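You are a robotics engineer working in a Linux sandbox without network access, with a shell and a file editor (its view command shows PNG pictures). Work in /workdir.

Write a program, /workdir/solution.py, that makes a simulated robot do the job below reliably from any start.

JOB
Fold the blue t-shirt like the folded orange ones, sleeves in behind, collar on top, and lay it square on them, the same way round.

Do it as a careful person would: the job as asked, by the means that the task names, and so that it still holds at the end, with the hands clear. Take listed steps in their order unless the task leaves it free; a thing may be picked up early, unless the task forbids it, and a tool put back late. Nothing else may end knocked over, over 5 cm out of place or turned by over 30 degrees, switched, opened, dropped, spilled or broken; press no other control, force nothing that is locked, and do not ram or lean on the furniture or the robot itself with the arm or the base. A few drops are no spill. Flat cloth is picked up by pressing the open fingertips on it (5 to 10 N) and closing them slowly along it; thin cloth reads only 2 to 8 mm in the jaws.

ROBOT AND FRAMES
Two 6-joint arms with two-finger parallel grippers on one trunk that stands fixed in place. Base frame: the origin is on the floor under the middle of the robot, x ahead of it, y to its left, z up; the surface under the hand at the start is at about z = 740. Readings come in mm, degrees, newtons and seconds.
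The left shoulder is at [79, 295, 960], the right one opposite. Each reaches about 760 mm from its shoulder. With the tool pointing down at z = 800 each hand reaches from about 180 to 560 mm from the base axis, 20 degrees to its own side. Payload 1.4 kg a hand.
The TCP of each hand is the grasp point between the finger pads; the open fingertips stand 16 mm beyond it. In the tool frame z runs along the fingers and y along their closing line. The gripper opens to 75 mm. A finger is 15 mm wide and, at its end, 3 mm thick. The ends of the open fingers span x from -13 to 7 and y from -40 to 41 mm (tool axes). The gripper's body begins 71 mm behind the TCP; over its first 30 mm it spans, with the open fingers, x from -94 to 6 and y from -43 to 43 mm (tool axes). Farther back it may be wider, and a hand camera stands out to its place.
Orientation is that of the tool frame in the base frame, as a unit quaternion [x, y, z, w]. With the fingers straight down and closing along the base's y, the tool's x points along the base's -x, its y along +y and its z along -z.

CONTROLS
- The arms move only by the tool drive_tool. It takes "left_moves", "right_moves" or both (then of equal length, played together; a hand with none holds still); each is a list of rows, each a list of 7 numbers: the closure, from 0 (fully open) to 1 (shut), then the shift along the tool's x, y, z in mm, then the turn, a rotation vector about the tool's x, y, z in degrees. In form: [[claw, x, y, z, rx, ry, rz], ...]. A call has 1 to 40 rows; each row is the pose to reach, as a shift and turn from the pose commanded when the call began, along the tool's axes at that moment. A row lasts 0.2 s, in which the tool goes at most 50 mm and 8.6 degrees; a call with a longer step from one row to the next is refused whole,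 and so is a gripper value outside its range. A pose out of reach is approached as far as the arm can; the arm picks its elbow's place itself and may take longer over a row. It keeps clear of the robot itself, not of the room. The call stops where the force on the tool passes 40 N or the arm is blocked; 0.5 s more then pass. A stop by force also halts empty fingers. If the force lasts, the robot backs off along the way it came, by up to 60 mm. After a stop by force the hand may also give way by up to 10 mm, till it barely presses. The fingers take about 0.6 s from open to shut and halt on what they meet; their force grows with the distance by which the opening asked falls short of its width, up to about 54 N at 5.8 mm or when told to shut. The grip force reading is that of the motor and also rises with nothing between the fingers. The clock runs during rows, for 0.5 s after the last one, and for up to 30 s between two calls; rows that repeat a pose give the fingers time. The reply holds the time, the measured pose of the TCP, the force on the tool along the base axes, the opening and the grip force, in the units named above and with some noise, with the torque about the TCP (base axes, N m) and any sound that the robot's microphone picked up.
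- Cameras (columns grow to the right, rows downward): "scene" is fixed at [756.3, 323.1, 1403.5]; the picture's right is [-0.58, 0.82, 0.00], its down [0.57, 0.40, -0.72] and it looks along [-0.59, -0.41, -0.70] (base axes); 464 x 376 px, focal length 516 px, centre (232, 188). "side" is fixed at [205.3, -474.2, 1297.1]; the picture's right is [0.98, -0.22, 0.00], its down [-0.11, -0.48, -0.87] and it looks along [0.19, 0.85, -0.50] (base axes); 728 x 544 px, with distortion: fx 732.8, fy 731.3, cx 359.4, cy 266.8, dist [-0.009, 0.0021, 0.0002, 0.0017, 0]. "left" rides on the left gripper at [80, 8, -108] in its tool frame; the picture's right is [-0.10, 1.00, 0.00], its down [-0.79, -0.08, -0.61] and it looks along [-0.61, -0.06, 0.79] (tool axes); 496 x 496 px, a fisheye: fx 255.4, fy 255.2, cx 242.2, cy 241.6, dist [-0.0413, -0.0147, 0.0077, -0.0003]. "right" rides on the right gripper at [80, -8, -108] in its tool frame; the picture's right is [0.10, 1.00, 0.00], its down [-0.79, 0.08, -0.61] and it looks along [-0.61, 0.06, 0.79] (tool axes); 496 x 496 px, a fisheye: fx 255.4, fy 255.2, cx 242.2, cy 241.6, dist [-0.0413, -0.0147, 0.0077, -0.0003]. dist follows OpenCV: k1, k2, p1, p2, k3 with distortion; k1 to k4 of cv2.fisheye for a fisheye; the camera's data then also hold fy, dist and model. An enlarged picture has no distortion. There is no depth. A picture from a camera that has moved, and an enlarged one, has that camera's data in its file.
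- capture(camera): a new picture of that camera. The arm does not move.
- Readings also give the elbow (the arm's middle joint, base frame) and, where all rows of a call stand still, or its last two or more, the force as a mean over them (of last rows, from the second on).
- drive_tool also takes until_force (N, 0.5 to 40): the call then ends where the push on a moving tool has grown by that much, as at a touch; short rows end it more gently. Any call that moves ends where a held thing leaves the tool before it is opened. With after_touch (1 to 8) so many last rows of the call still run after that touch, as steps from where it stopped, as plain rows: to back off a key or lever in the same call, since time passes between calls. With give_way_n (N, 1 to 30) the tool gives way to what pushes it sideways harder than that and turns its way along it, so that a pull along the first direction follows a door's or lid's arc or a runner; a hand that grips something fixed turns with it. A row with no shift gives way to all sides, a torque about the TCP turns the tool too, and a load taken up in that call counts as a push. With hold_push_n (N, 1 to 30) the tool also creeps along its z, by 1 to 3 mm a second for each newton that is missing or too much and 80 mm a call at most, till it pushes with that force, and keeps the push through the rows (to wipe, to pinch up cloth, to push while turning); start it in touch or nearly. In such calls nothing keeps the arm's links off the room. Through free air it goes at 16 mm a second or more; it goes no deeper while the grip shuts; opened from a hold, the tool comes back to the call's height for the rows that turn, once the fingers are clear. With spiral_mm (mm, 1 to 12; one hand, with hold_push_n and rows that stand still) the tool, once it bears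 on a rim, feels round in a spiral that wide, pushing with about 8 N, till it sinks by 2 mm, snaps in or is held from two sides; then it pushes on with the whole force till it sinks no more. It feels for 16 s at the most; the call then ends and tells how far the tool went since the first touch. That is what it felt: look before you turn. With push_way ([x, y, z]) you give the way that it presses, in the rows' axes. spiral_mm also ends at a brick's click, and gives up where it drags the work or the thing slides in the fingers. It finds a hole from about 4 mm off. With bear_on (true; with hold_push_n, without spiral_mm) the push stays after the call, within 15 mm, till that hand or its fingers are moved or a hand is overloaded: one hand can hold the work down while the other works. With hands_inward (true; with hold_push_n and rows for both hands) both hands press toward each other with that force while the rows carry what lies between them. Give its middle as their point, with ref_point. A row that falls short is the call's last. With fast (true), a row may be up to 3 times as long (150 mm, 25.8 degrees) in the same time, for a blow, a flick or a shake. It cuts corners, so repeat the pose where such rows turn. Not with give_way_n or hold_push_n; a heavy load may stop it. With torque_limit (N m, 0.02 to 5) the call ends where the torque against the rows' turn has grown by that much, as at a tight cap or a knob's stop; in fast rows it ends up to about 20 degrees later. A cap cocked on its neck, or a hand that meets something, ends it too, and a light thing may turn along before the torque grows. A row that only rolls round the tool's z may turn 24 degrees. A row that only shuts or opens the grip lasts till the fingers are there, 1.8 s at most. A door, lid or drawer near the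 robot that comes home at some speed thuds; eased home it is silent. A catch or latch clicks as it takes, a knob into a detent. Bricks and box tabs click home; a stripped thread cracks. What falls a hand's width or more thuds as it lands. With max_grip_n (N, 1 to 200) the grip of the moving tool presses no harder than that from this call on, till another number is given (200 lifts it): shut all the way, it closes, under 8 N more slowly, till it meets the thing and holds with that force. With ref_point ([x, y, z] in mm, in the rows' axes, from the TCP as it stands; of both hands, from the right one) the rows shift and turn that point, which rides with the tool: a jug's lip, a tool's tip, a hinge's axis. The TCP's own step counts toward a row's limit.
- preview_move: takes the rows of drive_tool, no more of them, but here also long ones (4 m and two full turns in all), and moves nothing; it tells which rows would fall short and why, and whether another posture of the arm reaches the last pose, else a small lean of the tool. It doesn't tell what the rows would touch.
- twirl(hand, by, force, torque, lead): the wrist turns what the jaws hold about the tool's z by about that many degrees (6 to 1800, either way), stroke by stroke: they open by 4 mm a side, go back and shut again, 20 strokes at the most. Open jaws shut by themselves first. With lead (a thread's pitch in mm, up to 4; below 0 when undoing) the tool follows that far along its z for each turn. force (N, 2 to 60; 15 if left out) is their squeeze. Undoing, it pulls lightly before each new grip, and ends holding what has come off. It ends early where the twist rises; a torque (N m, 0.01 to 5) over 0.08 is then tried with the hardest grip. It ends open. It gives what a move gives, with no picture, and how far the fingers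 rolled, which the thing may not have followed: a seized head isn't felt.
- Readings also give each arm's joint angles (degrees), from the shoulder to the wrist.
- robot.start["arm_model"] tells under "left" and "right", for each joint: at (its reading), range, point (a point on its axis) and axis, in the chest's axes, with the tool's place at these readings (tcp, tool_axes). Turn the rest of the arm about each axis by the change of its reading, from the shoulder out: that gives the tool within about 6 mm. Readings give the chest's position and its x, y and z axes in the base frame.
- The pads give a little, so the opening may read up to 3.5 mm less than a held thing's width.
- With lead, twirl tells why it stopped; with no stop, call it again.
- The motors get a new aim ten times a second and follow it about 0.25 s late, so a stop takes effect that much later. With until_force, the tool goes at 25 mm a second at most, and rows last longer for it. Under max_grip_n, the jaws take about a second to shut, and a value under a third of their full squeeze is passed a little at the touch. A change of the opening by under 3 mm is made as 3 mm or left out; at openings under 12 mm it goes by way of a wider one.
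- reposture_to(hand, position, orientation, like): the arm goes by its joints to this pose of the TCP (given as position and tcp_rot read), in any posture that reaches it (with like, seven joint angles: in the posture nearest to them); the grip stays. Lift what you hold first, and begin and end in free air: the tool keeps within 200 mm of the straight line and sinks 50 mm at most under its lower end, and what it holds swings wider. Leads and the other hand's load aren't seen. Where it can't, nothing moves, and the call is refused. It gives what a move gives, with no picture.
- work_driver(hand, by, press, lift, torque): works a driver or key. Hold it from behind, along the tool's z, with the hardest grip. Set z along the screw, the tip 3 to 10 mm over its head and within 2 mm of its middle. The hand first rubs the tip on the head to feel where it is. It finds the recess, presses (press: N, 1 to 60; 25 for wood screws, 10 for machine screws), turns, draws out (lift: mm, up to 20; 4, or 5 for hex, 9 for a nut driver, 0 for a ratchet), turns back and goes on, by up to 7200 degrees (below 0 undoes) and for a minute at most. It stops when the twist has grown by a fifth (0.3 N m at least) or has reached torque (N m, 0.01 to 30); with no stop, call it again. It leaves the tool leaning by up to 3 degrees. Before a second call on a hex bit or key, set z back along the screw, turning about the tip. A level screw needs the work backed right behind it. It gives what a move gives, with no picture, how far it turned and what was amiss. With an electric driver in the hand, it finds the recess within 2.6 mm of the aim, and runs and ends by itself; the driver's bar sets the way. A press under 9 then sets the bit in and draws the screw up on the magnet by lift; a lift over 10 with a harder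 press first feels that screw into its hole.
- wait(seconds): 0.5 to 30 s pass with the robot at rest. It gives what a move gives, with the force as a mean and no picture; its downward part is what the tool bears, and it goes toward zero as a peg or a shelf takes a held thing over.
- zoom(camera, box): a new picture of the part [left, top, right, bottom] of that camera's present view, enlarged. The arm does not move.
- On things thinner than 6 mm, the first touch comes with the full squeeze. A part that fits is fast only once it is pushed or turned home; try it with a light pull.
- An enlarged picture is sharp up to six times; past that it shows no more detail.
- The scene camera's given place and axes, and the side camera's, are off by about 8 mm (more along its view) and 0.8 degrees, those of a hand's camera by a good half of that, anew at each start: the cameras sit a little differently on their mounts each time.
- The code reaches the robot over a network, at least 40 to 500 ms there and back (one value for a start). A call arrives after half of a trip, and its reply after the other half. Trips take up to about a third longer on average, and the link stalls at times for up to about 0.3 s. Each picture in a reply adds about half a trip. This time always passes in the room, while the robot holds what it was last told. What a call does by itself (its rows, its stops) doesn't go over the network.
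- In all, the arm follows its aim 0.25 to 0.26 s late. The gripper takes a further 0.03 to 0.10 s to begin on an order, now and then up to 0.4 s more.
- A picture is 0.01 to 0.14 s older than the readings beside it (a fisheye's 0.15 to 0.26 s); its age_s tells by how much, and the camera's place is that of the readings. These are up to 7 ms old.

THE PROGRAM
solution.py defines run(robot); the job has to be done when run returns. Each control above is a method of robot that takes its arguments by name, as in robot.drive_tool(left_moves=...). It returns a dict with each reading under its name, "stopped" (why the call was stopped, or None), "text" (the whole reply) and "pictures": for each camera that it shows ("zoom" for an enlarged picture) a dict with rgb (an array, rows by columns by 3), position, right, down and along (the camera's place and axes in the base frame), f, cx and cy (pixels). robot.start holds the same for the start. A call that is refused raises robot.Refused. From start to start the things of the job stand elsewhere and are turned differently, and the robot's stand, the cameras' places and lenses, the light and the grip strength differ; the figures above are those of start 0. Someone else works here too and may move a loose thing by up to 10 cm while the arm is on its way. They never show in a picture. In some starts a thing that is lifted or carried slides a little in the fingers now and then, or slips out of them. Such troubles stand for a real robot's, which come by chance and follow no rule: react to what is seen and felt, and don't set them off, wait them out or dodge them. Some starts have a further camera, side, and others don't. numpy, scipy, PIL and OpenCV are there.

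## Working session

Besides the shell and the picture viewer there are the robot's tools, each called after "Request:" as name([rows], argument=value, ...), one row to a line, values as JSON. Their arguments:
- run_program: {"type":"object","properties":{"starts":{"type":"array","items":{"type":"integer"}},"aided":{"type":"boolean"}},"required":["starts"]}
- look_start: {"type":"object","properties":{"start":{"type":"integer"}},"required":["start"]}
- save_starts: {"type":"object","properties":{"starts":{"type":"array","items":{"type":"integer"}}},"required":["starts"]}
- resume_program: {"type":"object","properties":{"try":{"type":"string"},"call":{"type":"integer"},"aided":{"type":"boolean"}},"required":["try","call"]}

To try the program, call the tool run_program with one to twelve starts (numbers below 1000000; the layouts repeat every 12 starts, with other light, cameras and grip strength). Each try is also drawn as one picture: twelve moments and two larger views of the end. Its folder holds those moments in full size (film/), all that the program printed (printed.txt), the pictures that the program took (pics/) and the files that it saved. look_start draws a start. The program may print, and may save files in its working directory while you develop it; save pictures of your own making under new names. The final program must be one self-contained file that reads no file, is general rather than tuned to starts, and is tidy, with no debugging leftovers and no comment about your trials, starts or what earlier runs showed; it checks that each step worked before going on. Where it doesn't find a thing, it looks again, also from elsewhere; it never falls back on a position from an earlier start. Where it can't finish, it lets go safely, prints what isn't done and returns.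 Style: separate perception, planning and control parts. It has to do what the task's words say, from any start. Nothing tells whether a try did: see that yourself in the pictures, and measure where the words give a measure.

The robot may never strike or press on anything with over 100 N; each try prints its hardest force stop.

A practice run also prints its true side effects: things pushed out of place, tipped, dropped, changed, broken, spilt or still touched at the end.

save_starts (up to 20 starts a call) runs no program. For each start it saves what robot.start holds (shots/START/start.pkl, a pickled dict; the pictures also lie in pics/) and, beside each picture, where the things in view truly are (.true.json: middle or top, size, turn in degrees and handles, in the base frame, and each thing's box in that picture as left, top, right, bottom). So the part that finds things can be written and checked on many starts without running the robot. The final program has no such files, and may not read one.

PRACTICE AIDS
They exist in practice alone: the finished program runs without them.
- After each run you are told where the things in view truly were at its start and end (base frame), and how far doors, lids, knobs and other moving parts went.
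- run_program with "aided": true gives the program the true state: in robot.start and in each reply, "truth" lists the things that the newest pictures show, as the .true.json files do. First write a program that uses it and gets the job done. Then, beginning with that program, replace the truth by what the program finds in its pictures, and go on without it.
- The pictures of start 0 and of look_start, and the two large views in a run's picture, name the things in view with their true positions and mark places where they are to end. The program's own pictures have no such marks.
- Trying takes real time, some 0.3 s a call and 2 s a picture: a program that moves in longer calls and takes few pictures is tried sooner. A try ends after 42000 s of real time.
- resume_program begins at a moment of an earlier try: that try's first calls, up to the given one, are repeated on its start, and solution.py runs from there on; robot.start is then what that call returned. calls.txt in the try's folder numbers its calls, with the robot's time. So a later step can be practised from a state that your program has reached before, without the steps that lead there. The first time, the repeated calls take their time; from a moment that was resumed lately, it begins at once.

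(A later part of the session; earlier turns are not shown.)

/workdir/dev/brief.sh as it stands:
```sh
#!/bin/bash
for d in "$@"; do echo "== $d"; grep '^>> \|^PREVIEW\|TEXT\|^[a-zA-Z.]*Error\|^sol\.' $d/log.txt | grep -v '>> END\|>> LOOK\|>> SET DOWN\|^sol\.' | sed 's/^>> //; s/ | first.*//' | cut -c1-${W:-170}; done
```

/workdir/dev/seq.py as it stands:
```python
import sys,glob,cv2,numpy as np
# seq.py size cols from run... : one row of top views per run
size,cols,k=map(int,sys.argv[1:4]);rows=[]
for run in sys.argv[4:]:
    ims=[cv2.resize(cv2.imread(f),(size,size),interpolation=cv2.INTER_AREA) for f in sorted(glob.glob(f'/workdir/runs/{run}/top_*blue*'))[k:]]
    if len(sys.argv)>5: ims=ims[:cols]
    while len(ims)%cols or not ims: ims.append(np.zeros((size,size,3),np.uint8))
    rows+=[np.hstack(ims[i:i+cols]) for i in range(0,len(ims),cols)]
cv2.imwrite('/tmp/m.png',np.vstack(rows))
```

Request:
run_program(starts=[36,37,38,39,42,43,57,46,59,48,40,41], aided=true)

```text
start 36: the program ran to its end; ended at 280 s after 174 calls; force stops 0; side effects: none; picture: runs/032_start36/film.png
truly, at the start (base frame, mm): blue t-shirt middle [490.0, 77.0, 766.0], its own corners (two of the hem, then the upper outer ends) [[435.0, 53.0, 746.0], [461.0, 100.0, 742.0], [500.0, 44.0, 741.0], [487.0, 223.0, 747.0]], the middle of its top edge [529.0, 116.0, 742.0], 20% lying open; folded orange t-shirt middle [559.0, -316.0, 771.0], turned -92.0 degrees; folded orange t-shirt middle [557.0, -315.0, 750.0], turned -95.0 degrees
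truly, at the end (base frame, mm): blue t-shirt middle [358.0, 26.0, 753.0], its own corners (two of the hem, then the upper outer ends) [[311.0, -54.0, 756.0], [285.0, 74.0, 765.0], [189.0, 162.0, 759.0], [563.0, -66.0, 749.0]], the middle of its top edge [372.0, 93.0, 742.0], 41% lying open; folded orange t-shirt middle [557.0, -315.0, 750.0], turned -95.0 degrees; folded orange t-shirt middle [559.0, -316.0, 771.0], turned -92.0 degrees
9 steps ['>> TIMEOUT\n']

start 37: the program ran to its end; ended at 402 s after 239 calls; force stops 1, the hardest at 40 N; side effects: none; picture: runs/032_start37/film.png
truly, at the start (base frame, mm): blue t-shirt middle [498.0, 130.0, 766.0], its own corners (two of the hem, then the upper outer ends) [[442.0, 109.0, 746.0], [471.0, 155.0, 742.0], [507.0, 96.0, 741.0], [504.0, 276.0, 747.0]], the middle of its top edge [540.0, 166.0, 742.0], 20% lying open; folded orange t-shirt middle [450.0, -377.0, 771.0], turned -80.0 degrees; folded orange t-shirt middle [450.0, -367.0, 750.0], turned -83.0 degrees
truly, at the end (base frame, mm): blue t-shirt middle [444.0, 14.0, 746.0], its own corners (two of the hem, then the upper outer ends) [[510.0, 279.0, 742.0], [304.0, 241.0, 742.0], [486.0, -109.0, 742.0], [679.0, -46.0, 741.0]], the middle of its top edge [444.0, -206.0, 742.0], 71% lying open; folded orange t-shirt middle [450.0, -377.0, 771.0], turned -80.0 degrees; folded orange t-shirt middle [450.0, -367.0, 750.0], turned -83.0 degrees
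17 steps ['>> TIMEOUT\n']

start 38: the program ran to its end; ended at 330 s after 172 calls; force stops 0; side effects: none; picture: runs/032_start38/film.png
truly, at the start (base frame, mm): blue t-shirt middle [445.0, -49.0, 766.0], its own corners (two of the hem, then the upper outer ends) [[386.0, -50.0, 746.0], [428.0, -17.0, 742.0], [442.0, -84.0, 741.0], [498.0, 87.0, 747.0]], the middle of its top edge [497.0, -29.0, 742.0], 20% lying open; folded orange t-shirt middle [494.0, -412.0, 771.0], turned -107.0 degrees; folded orange t-shirt middle [492.0, -409.0, 750.0], turned -110.0 degrees
truly, at the end (base frame, mm): blue t-shirt middle [492.0, -428.0, 795.0], its own corners (two of the hem, then the upper outer ends) [[603.0, -425.0, 790.0], [557.0, -522.0, 794.0], [553.0, -490.0, 801.0], [596.0, -360.0, 783.0]], the middle of its top edge [599.0, -458.0, 789.0], 30% lying open; folded orange t-shirt middle [504.0, -414.0, 771.0], turned -106.0 degrees; folded orange t-shirt middle [501.0, -415.0, 750.0], turned -108.0 degrees
14 steps ['>> DONE None False\n']

start 39: the program ran to its end; ended at 426 s after 228 calls; force stops 0; side effects: none; picture: runs/032_start39/film.png
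truly, at the start (base frame, mm): blue t-shirt middle [553.0, 35.0, 766.0], its own corners (two of the hem, then the upper outer ends) [[507.0, -4.0, 746.0], [518.0, 49.0, 742.0], [572.0, 6.0, 741.0], [508.0, 174.0, 747.0]], the middle of its top edge [580.0, 83.0, 742.0], 20% lying open; folded orange t-shirt middle [443.0, -321.0, 771.0], turned -93.0 degrees; folded orange t-shirt middle [441.0, -320.0, 750.0], turned -96.0 degrees
truly, at the end (base frame, mm): blue t-shirt middle [428.0, 86.0, 747.0], its own corners (two of the hem, then the upper outer ends) [[485.0, -148.0, 748.0], [270.0, -114.0, 750.0], [282.0, 273.0, 760.0], [680.0, 94.0, 741.0]], the middle of its top edge [467.0, 282.0, 743.0], 75% lying open; folded orange t-shirt middle [441.0, -323.0, 750.0], turned -95.0 degrees; folded orange t-shirt middle [447.0, -339.0, 771.0], turned -89.0 degrees
15 steps ['>> TIMEOUT\n']

start 42: the program ran to its end; ended at 346 s after 212 calls; force stops 0; side effects: none; picture: runs/032_start42/film.png
truly, at the start (base frame, mm): blue t-shirt middle [551.0, -87.0, 766.0], its own corners (two of the hem, then the upper outer ends) [[498.0, -113.0, 746.0], [521.0, -65.0, 742.0], [563.0, -120.0, 741.0], [541.0, 59.0, 747.0]], the middle of its top edge [589.0, -46.0, 742.0], 20% lying open; folded orange t-shirt middle [536.0, -462.0, 771.0], turned -105.0 degrees; folded orange t-shirt middle [534.0, -460.0, 750.0], turned -108.0 degrees
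truly, at the end (base frame, mm): blue t-shirt middle [405.0, 44.0, 748.0], its own corners (two of the hem, then the upper outer ends) [[510.0, -211.0, 749.0], [270.0, -127.0, 760.0], [253.0, 243.0, 747.0], [669.0, 93.0, 742.0]], the middle of its top edge [411.0, 209.0, 747.0], 71% lying open
14 steps ['>> TIMEOUT\n']

start 43: the program ran to its end; ended at 303 s after 202 calls; force stops 0; side effects: none; picture: runs/032_start43/film.png
truly, at the start (base frame, mm): blue t-shirt middle [427.0, 49.0, 766.0], its own corners (two of the hem, then the upper outer ends) [[373.0, 24.0, 746.0], [397.0, 72.0, 742.0], [438.0, 16.0, 741.0], [419.0, 195.0, 747.0]], the middle of its top edge [465.0, 89.0, 742.0], 20% lying open; folded orange t-shirt middle [416.0, -426.0, 771.0], turned -103.0 degrees; folded orange t-shirt middle [415.0, -426.0, 750.0], turned -106.0 degrees
truly, at the end (base frame, mm): blue t-shirt middle [354.0, 104.0, 748.0], its own corners (two of the hem, then the upper outer ends) [[222.0, 315.0, 780.0], [443.0, 203.0, 741.0], [409.0, -74.0, 741.0], [426.0, 59.0, 748.0]], the middle of its top edge [266.0, -80.0, 742.0], 53% lying open; folded orange t-shirt middle [415.0, -426.0, 750.0], turned -106.0 degrees; folded orange t-shirt middle [416.0, -426.0, 771.0], turned -103.0 degrees
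11 steps ['>> TIMEOUT\n']

start 57: the program ran to its end; ended at 374 s after 230 calls; force stops 0; side effects: none; picture: runs/032_start57/film.png
truly, at the start (base frame, mm): blue t-shirt middle [520.0, 70.0, 766.0], its own corners (two of the hem, then the upper outer ends) [[461.0, 64.0, 746.0], [500.0, 101.0, 742.0], [520.0, 35.0, 741.0], [562.0, 210.0, 747.0]], the middle of its top edge [570.0, 95.0, 742.0], 20% lying open; folded orange t-shirt middle [512.0, -353.0, 771.0], turned -114.0 degrees; folded orange t-shirt middle [511.0, -345.0, 750.0], turned -116.0 degrees
truly, at the end (base frame, mm): blue t-shirt middle [376.0, -30.0, 750.0], its own corners (two of the hem, then the upper outer ends) [[563.0, 175.0, 742.0], [271.0, 167.0, 743.0], [307.0, -186.0, 761.0], [575.0, -152.0, 745.0]], the middle of its top edge [319.0, -179.0, 745.0], 57% lying open; folded orange t-shirt middle [511.0, -345.0, 750.0], turned -116.0 degrees; folded orange t-shirt middle [512.0, -353.0, 771.0], turned -114.0 degrees
17 steps ['>> TIMEOUT\n']

start 46: the program ran to its end; ended at 418 s after 234 calls; force stops 0; side effects: none; picture: runs/032_start46/film.png
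truly, at the start (base frame, mm): blue t-shirt middle [499.0, 90.0, 766.0], its own corners (two of the hem, then the upper outer ends) [[454.0, 50.0, 746.0], [464.0, 103.0, 742.0], [519.0, 61.0, 741.0], [452.0, 228.0, 747.0]], the middle of its top edge [525.0, 139.0, 742.0], 20% lying open; folded orange t-shirt middle [469.0, -330.0, 771.0], turned -65.0 degrees; folded orange t-shirt middle [466.0, -327.0, 750.0], turned -68.0 degrees
truly, at the end (base frame, mm): blue t-shirt middle [398.0, 119.0, 749.0], its own corners (two of the hem, then the upper outer ends) [[306.0, -118.0, 742.0], [448.0, -136.0, 744.0], [372.0, 249.0, 749.0], [460.0, 230.0, 741.0]], the middle of its top edge [434.0, 334.0, 742.0], 52% lying open; folded orange t-shirt middle [469.0, -330.0, 771.0], turned -65.0 degrees
19 steps ['>> TIMEOUT\n']

start 59: the program ran to its end; ended at 337 s after 190 calls; force stops 0; side effects: none; picture: runs/032_start59/film.png
truly, at the start (base frame, mm): blue t-shirt middle [500.0, 82.0, 766.0], its own corners (two of the hem, then the upper outer ends) [[446.0, 57.0, 746.0], [470.0, 105.0, 742.0], [511.0, 49.0, 741.0], [493.0, 228.0, 747.0]], the middle of its top edge [539.0, 122.0, 742.0], 20% lying open; folded orange t-shirt middle [569.0, -292.0, 771.0], turned -111.0 degrees; folded orange t-shirt middle [568.0, -286.0, 750.0], turned -114.0 degrees
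truly, at the end (base frame, mm): blue t-shirt middle [419.0, -2.0, 749.0], its own corners (two of the hem, then the upper outer ends) [[268.0, -68.0, 745.0], [286.0, 208.0, 759.0], [600.0, 186.0, 745.0], [508.0, -152.0, 745.0]], the middle of its top edge [586.0, -63.0, 742.0], 64% lying open; folded orange t-shirt middle [568.0, -286.0, 750.0], turned -114.0 degrees; folded orange t-shirt middle [569.0, -292.0, 771.0], turned -111.0 degrees
10 steps ['>> TIMEOUT\n']

start 48: the program ran to its end; ended at 399 s after 216 calls; force stops 0; side effects: none; picture: runs/032_start48/film.png
truly, at the start (base frame, mm): blue t-shirt middle [490.0, 77.0, 766.0], its own corners (two of the hem, then the upper outer ends) [[435.0, 53.0, 746.0], [461.0, 100.0, 742.0], [500.0, 44.0, 741.0], [487.0, 223.0, 747.0]], the middle of its top edge [529.0, 116.0, 742.0], 20% lying open; folded orange t-shirt middle [559.0, -316.0, 771.0], turned -92.0 degrees; folded orange t-shirt middle [557.0, -315.0, 750.0], turned -95.0 degrees
truly, at the end (base frame, mm): blue t-shirt middle [321.0, 39.0, 763.0], its own corners (two of the hem, then the upper outer ends) [[337.0, 156.0, 746.0], [394.0, 82.0, 742.0], [264.0, 53.0, 759.0], [290.0, 57.0, 741.0]], the middle of its top edge [370.0, 144.0, 745.0], 21% lying open
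14 steps ['>> TIMEOUT\n']

start 40: the program ran to its end; ended at 354 s after 220 calls; force stops 0; side effects: none; picture: runs/032_start40/film.png
truly, at the start (base frame, mm): blue t-shirt middle [459.0, -356.0, 766.0], its own corners (two of the hem, then the upper outer ends) [[419.0, -313.0, 746.0], [472.0, -321.0, 742.0], [431.0, -377.0, 741.0], [596.0, -305.0, 747.0]], the middle of its top edge [509.0, -381.0, 742.0], 20% lying open; folded orange t-shirt middle [141.0, -578.0, 771.0], turned -158.0 degrees; folded orange t-shirt middle [146.0, -572.0, 750.0], turned -161.0 degrees
truly, at the end (base frame, mm): blue t-shirt middle [383.0, -292.0, 751.0], its own corners (two of the hem, then the upper outer ends) [[491.0, -182.0, 744.0], [364.0, -59.0, 742.0], [467.0, -236.0, 741.0], [400.0, -487.0, 754.0]], the middle of its top edge [416.0, -447.0, 744.0], 49% lying open; folded orange t-shirt middle [141.0, -578.0, 771.0], turned -158.0 degrees; folded orange t-shirt middle [146.0, -572.0, 750.0], turned -161.0 degrees
10 steps ['>> TIMEOUT\n']

start 41: the program ran to its end; ended at 562 s after 376 calls; force stops 0; side effects: none; picture: runs/032_start41/film.png
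truly, at the start (base frame, mm): blue t-shirt middle [392.0, 265.0, 766.0], its own corners (two of the hem, then the upper outer ends) [[383.0, 206.0, 746.0], [357.0, 253.0, 742.0], [425.0, 256.0, 741.0], [266.0, 339.0, 747.0]], the middle of its top edge [380.0, 319.0, 742.0], 20% lying open; folded orange t-shirt middle [611.0, 74.0, 771.0], turned -58.0 degrees; folded orange t-shirt middle [609.0, 73.0, 750.0], turned -61.0 degrees
truly, at the end (base frame, mm): blue t-shirt middle [262.0, 362.0, 756.0], its own corners (two of the hem, then the upper outer ends) [[317.0, 267.0, 768.0], [274.0, 348.0, 742.0], [226.0, 280.0, 747.0], [173.0, 622.0, 743.0]], the middle of its top edge [248.0, 431.0, 742.0], 31% lying open
34 steps ['>> TIMEOUT\n']
```

```bash
cd /workdir; W=200 bash dev/brief.sh runs/032_start38 | tail -62; python3 dev/seq.py 330 5 0 032_start38; cp /tmp/m.png /tmp/m1.png
```

```text
taut 396 -> 451
STEP tuck call 82 t 127.8
lie score 688 origin [454, 1] angle 89 wings 0.0 0.94 face True
PRINT flaws [ 0.4  1.1  1.   0.6  0.1  0.2 -0.1] 78 109
STEP spread call 88 t 130.0
lie score 688 origin [454, 1] angle 89 wings 0.0 0.94 face True
HOLD fold 0.3 rank 0 gap 427 slack False lay [360, 40] -15.0 362 2.0 left
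pinch ('l', [363, 207, 88, 0], 'err', [-2, 1, 0], 3.8) ('r', [348, -220, 88, 0], 'err', [-3, 0, -3], 7.4)
STEP tuck call 94 t 155.2
lie score 893 origin [424, 31] angle 74 wings 1.0 0.0 face True
PRINT flaws [0.7 0.5 0.7 0.3 0.1 0.  0.1] 90 85
pinch ('l', [555, 203, -116, 0], 'err', [4, 1, -1], 3.6) ('r', [443, -205, 74, 0], 'err', [4, 0, -4], 4.0)
STEP halve call 104 t 169.6
box c[431, 17] a74.0 L453 W194 ragged 11 -6
frame c[432, 23] a74.0 L464 W194
strip_flaw 0.6 w [207, 194, 194, 189, 195] bounds [[-237, -104], [228, 103]] out 9 fill 0.93 print [75, 4]
packet lay [360, 180] 20.0 238 0.9 [-110, 70]
pinch ('l', [378, 29, -36, 45], 'err', [4, -1, 4], 8.5) ('r', [486, -2, 144, 10], 'err', [0, -1, -3], 6.8)
STEP stack call 114 t 219.9
box c[421, 208] a18.6 L230 W230 ragged 16 -24
frame c[427, 210] a18.6 L242 W230
packet_flaw 1.55 w [206, 216, 228, 247, 238] bounds [[-125, -119], [119, 131]] out 16 fill 0.87 print [-42, 2]
truth [('blue t-s', [412, 211, 753], None, None), ('folded o', [492, -414, 771], -107.0, 0), ('folded o', [490, -411, 750], -110.0, 0)]
pile c[485, -417] a-16.4 L246 W215
shove Pusher(hand='right', width=75.0, tilt=-8, lean=0, cost=0.4) from c[485, -417] a-16.4 L246 W215 to c[485, -240] a16.4 L246 W215 goal c[485, -240] a16.4 L246 W215 [481, -536, 740, -106, -8, 0] [54
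STEP stack call 128 t 247.8
box c[420, 207] a18.5 L232 W229 ragged 17 -24
frame c[427, 209] a18.5 L245 W229
packet_flaw 1.51 w [204, 214, 228, 245, 238] bounds [[-126, -118], [120, 131]] out 17 fill 0.86 print [-43, 2]
truth [('blue t-s', [412, 211, 753], None, None), ('folded o', [486, -237, 771], -71.0, 0), ('folded o', [484, -231, 750], -73.0, 0)]
pile c[482, -245] a19.8 L248 W216
pinch ('l', [335, 210, -72, 40], 'err', [5, -6, 8], 5.2) ('r', [361, 132, 108, 40], 'err', [-2, -2, 3], 7.6)
pile lay [410, -287] 16 87 209
STEP inspect call 144 t 273.0
truth [('blue t-s', [483, -264, 794], None, None), ('folded o', [486, -237, 771], -71.0, 0), ('folded o', [484, -231, 750], -73.0, 0)]
box c[480, -259] a13.6 L227 W222 ragged 13 -19
frame c[487, -258] a13.6 L239 W222
packet_flaw 0.94 w [204, 217, 222, 223, 228] bounds [[-126, -115], [119, 122]] out 11 fill 0.87 print [-45, -6]
stack_flaw 1.35 w [197, 218, 214, 233, 184] bounds [[-131, -134], [129, 100]] out 26 fill 0.83 print [-46, -15]
pinch ('l', [396, -242, -86, 45], 'err', [-2, -7, 9], 4.1) ('r', [415, -322, 84, 40], 'err', [-3, -4, 3], 3.8)
pile lay [408, -282] 19 89 207
STEP inspect call 152 t 292.3
truth [('blue t-s', [486, -256, 794], None, None), ('folded o', [486, -237, 771], -71.0, 0), ('folded o', [484, -231, 750], -73.0, 0)]
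box c[486, -250] a12.2 L227 W239 ragged 24 -30
frame c[497, -248] a12.2 L251 W239
packet_flaw 1.83 w [213, 224, 237, 252, 238] bounds [[-129, -125], [122, 131]] out 12 fill 0.83 print [-63, -11]
stack_flaw 1.76 w [176, 216, 230, 252, 245] bounds [[-122, -141], [142, 114]] out 35 fill 0.8 print [-51, -11]
pinch ('l', [402, -234, -88, 45], 'err', [-2, -6, 9], 3.2) ('r', [419, -314, 92, 35], 'err', [0, -4, 1], 7.0)
pile lay [404, -286] 21 91 217
STEP inspect call 160 t 311.7
truth [('blue t-s', [483, -255, 795], None, None), ('folded o', [486, -236, 771], -71.0, 0), ('folded o', [484, -231, 750], -73.0, 0)]
box c[475, -253] a19.6 L217 W228 ragged 17 -26
frame c[483, -250] a19.6 L234 W228
packet_flaw 1.03 w [191, 214, 230, 240, 216] bounds [[-121, -119], [116, 120]] out 6 fill 0.86 print [-63, -13]
stack_flaw 0.83 w [188, 214, 230, 239, 193] bounds [[-122, -124], [116, 115]] out 17 fill 0.86 print [-63, -18]
STEP restore call 164 t 313.9
shove Pusher(hand='right', width=75.0, tilt=-14, lean=0, cost=0.0) from c[482, -245] a19.8 L248 W216 to c[493, -422] a-13.0 L248 W216 goal c[493, -422] a-13.0 L248 W216 [471, -126, 740, 110, -14, 0] [
truth [('blue t-s', [490, -430, 795], None, None), ('folded o', [502, -416, 771], -106.0, 0), ('folded o', [499, -417, 750], -108.0, 0)]
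box c[485, -425] a-16.4 L217 W230 ragged 13 -26
frame c[492, -427] a-16.4 L230 W230
STEP restore call 172 t 329.0
DONE None False
```

View /tmp/m1.png

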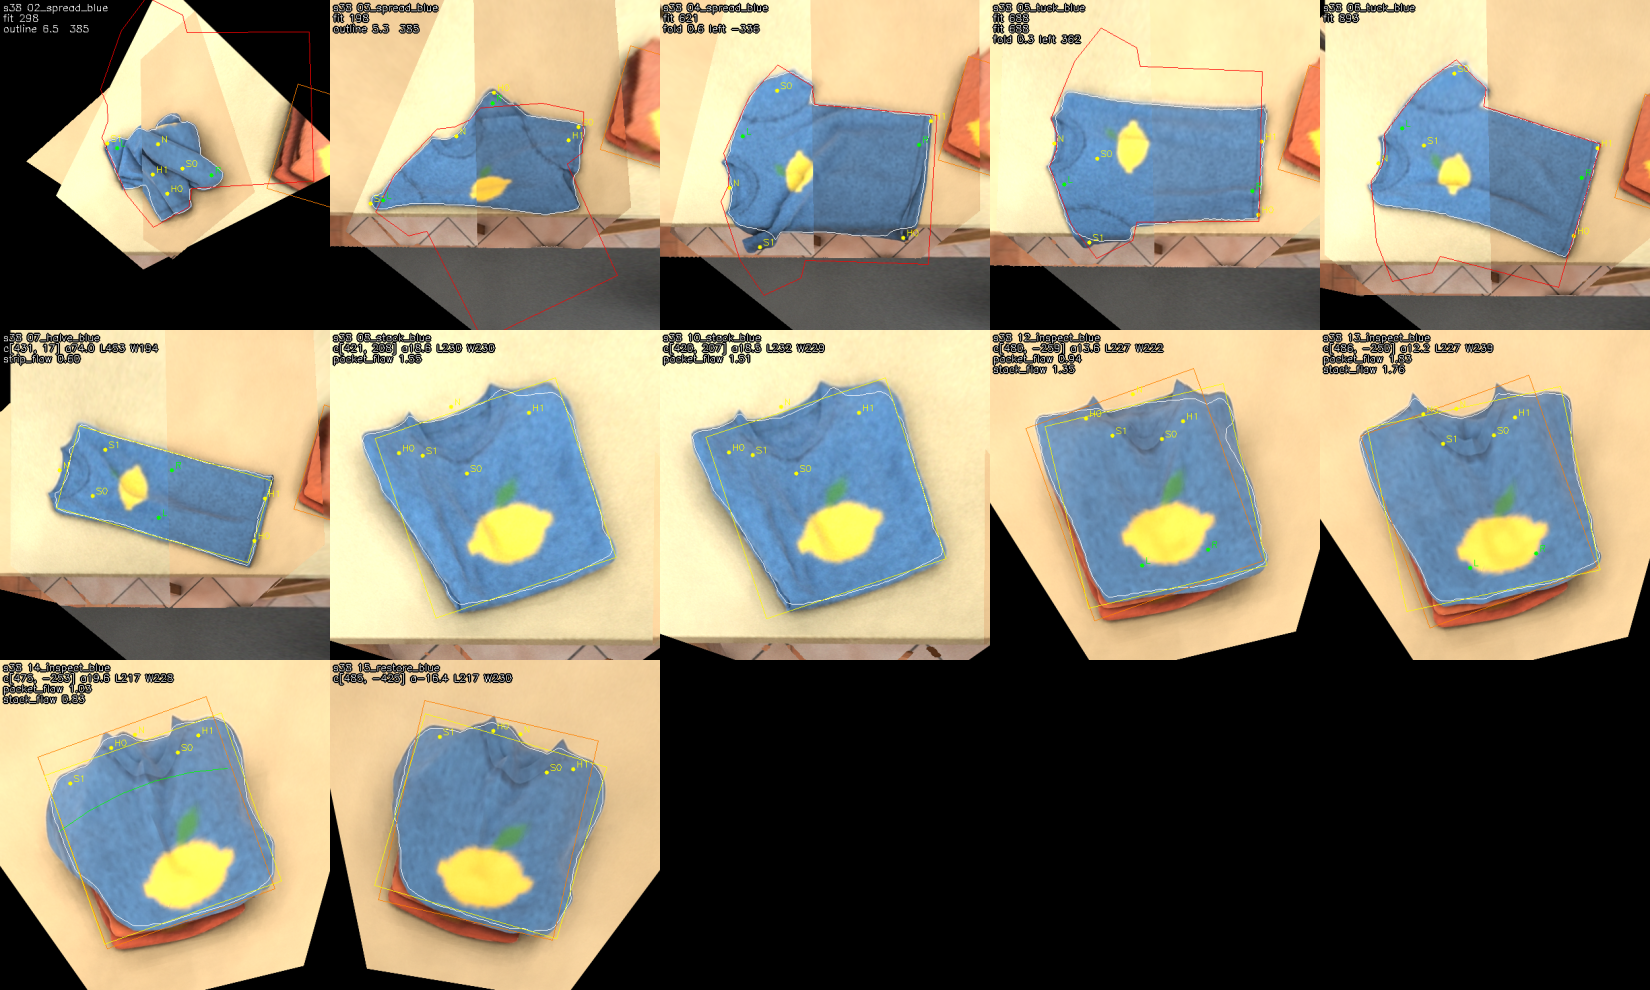

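```bash
cd /workdir && for s in 36 37 39 42 43 57 46 59 48; do echo == $s; grep -h "PRINT\|_flaw\|NO ROOM\|NO HOLD" runs/032_start$s/log.txt | cut -c4-130; done; python3 dev/seq.py 250 8 1 032_start36; cp /tmp/m.png /tmp/a.png;  python3 dev/seq.py 250 8 1 032_start37; cp /tmp/m.png /tmp/b.png; python3 dev/seq.py 250 8 1 032_start39; python3 -c "
import cv2,numpy as np
cv2.imwrite('/tmp/m1.png',np.vstack([cv2.imread(f'/tmp/{x}.png') for x in 'abm']))"
```

```text
== 36
NO ROOM point 16/57 R6 -50.2 [[427, 254, 1250, -8, 47, -78], [409, 45, 1250, 144, 58, -84]] from [[485, 288, 1250, 8, 64, -11],
PRINT spread: the arms have no room for this move
== 37
PRINT spread: stopped in row 18 (left hand): the force on the tool passed its limit at 40 N (the readings are from after the st
PRINT spread: right hand would fall short: row 18, 19, 20, 21, 22, 23, 24, 25, 26 (row 18: the arm would meet the other arm; sh
PRINT flaws [ 0.5  0.6  0.9  0.7  0.3  0.2 -0.1] 114 107
strip_flaw 1.33 w [203, 176, 165, 165, 170] bounds [[-236, -109], [232, 95]] out 25 fill 0.84 print [86, -6]
PRINT flaws [1.  0.4 1.3 0.4 0.2 0.  0.2] 92 77
PRINT flaws [0.2 0.8 1.6 0.3 0.3 0.1 0.2] 85 72
== 39
PRINT flaws [0.5 0.4 0.2 0.6 0.  0.  0.2] 93 98
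strip_flaw 0.62 w [202, 192, 187, 181, 193] bounds [[-241, -108], [237, 97]] out 15 fill 0.92 print [70, -6]
strip_flaw 0.5 w [199, 187, 184, 184, 192] bounds [[-243, -104], [235, 95]] out 12 fill 0.93 print [68, -5]
strip_flaw 0.59 w [195, 187, 182, 181, 192] bounds [[-241, -105], [234, 94]] out 14 fill 0.91 print [68, -6]
packet_flaw 2.61 w [199, 230, 254, 274, 219] bounds [[-124, -136], [117, 136]] out 14 fill 0.83 print [-51, 8]
== 42
PRINT flaws [ 2.9  0.7  0.3  2.2  0.6  0.1 -0. ] 86 99
PRINT flaws [0.4 0.2 0.8 0.5 0.3 0.1 0.3] 105 84
strip_flaw 1.25 w [209, 190, 176, 176, 180] bounds [[-240, -118], [226, 99]] out 30 fill 0.83 print [75, 4]
== 43
NO ROOM point 8/55 L4 -4.9 [[427, 251, 1250, 82, -8, -45], [409, 49, 1250, 91, 16, -73]] from [[484, 273, 1250, 29, 54, -36], [
PRINT spread: the arms have no room for this move
== 57
PRINT flaws [ 0.4  0.1  1.5  0.5  0.4  0.1 -0. ] 103 74
PRINT flaws [ 0.8  1.   2.1  0.4  0.4  0.1 -0.4] 79 66
PRINT flaws [ 0.5  0.   0.9  0.3  0.3  0.1 -0.1] 100 82
strip_flaw 1.31 w [192, 181, 182, 174, 181] bounds [[-230, -98], [226, 99]] out 11 fill 0.91 print [66, -24]
== 46
PRINT flaws [ 0.5  1.7  0.4  0.5  0.3  0.1 -0.2] 64 90
PRINT flaws [0.3 1.2 0.  0.3 0.3 0.  0. ] 74 95
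PRINT flaws [ 0.3  0.2  0.9  0.3  0.2  0.2 -0.8] 96 107
strip_flaw 1.16 w [199, 179, 175, 171, 177] bounds [[-237, -96], [231, 102]] out 13 fill 0.9 print [73, -21]
PRINT flaws [ 0.5  0.2  0.4  1.1  0.7  0.2 -0.2] 106 89
PRINT flaws [0.4 0.4 0.6 0.5 0.5 0.1 0.4] 93 86
strip_flaw 1.1 w [194, 181, 181, 189, 191] bounds [[-237, -97], [229, 99]] out 7 fill 0.93 print [67, -20]
== 59
== 48
PRINT flaws [ 0.2  0.3  1.7  0.3  0.3  0.1 -0.1] 95 71
PRINT flaws [0.2 0.7 0.5 0.3 0.4 0.1 0.3] 86 88
strip_flaw 0.87 w [197, 189, 177, 172, 172] bounds [[-235, -102], [228, 98]] out 14 fill 0.89 print [76, -16]
PRINT halve: stopped in row 14 (left hand): the held thing left the tool; the commanded pose is now the measured one
strip_flaw 6.56 w [145, 187, 178, 148, 114] bounds [[-113, -90], [109, 101]] out 18 fill 0.79 print [50, 3]
```

View /tmp/m1.png

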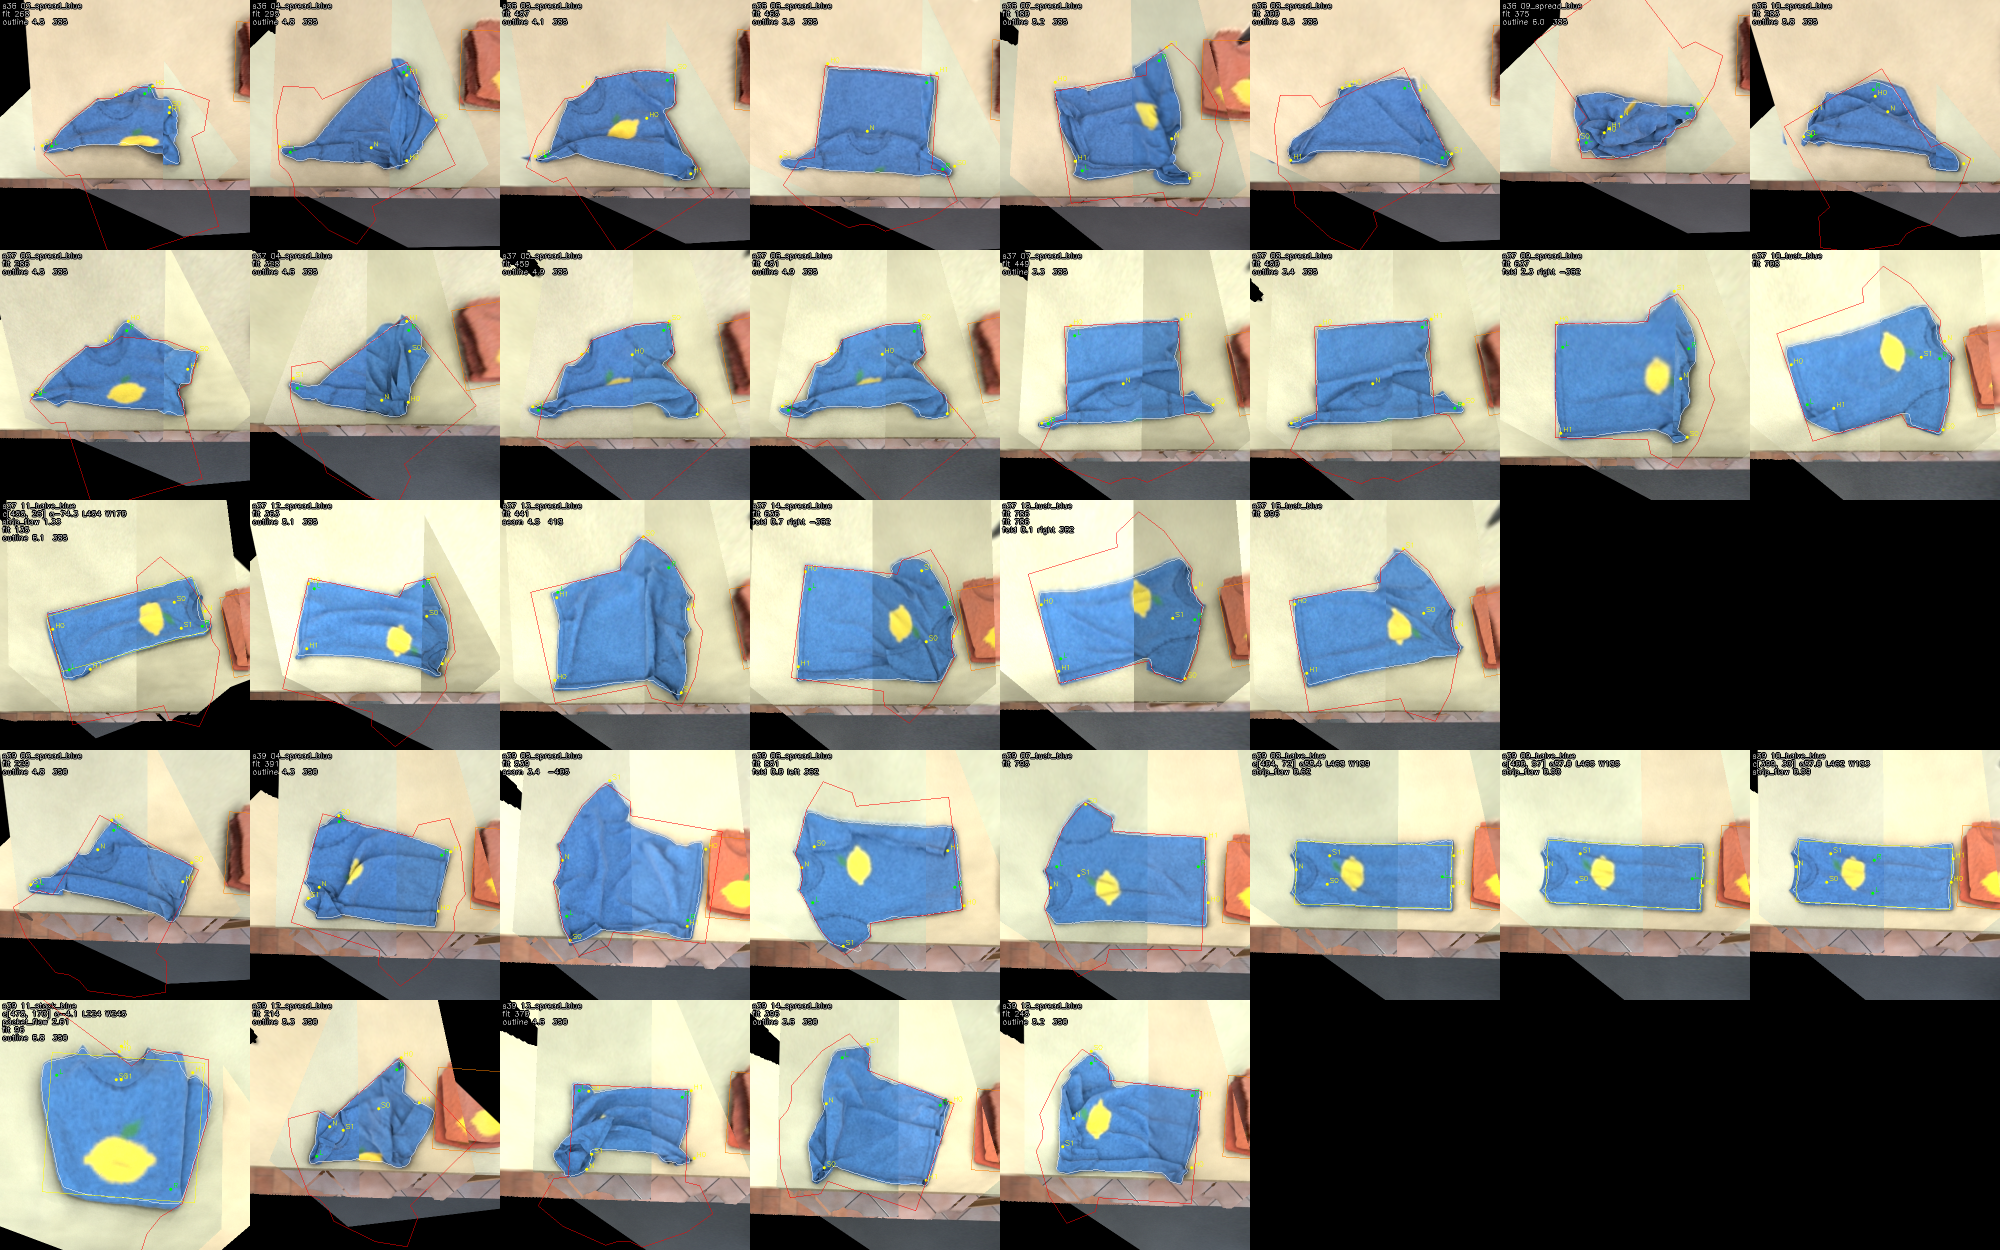

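```bash
cd /workdir && cat > dev/seqs.sh <<'E'
#!/bin/bash
# seqs.sh out run starts...
o=$1;r=$2;shift 2;for s in "$@"; do python3 /workdir/dev/seq.py ${S:-250} ${C:-8} ${F:-1} ${r}_start$s; cp /tmp/m.png /tmp/_$s.png; done
python3 -c "
import cv2,sys,numpy as np
cv2.imwrite('$o',np.vstack([cv2.imread(f'/tmp/_{x}.png') for x in sys.argv[1:]]))" "$@"
E
bash dev/seqs.sh /tmp/m1.png 032 42 43 57; bash dev/seqs.sh /tmp/m2.png 032 46 59 48
```

```text
(no output)
```

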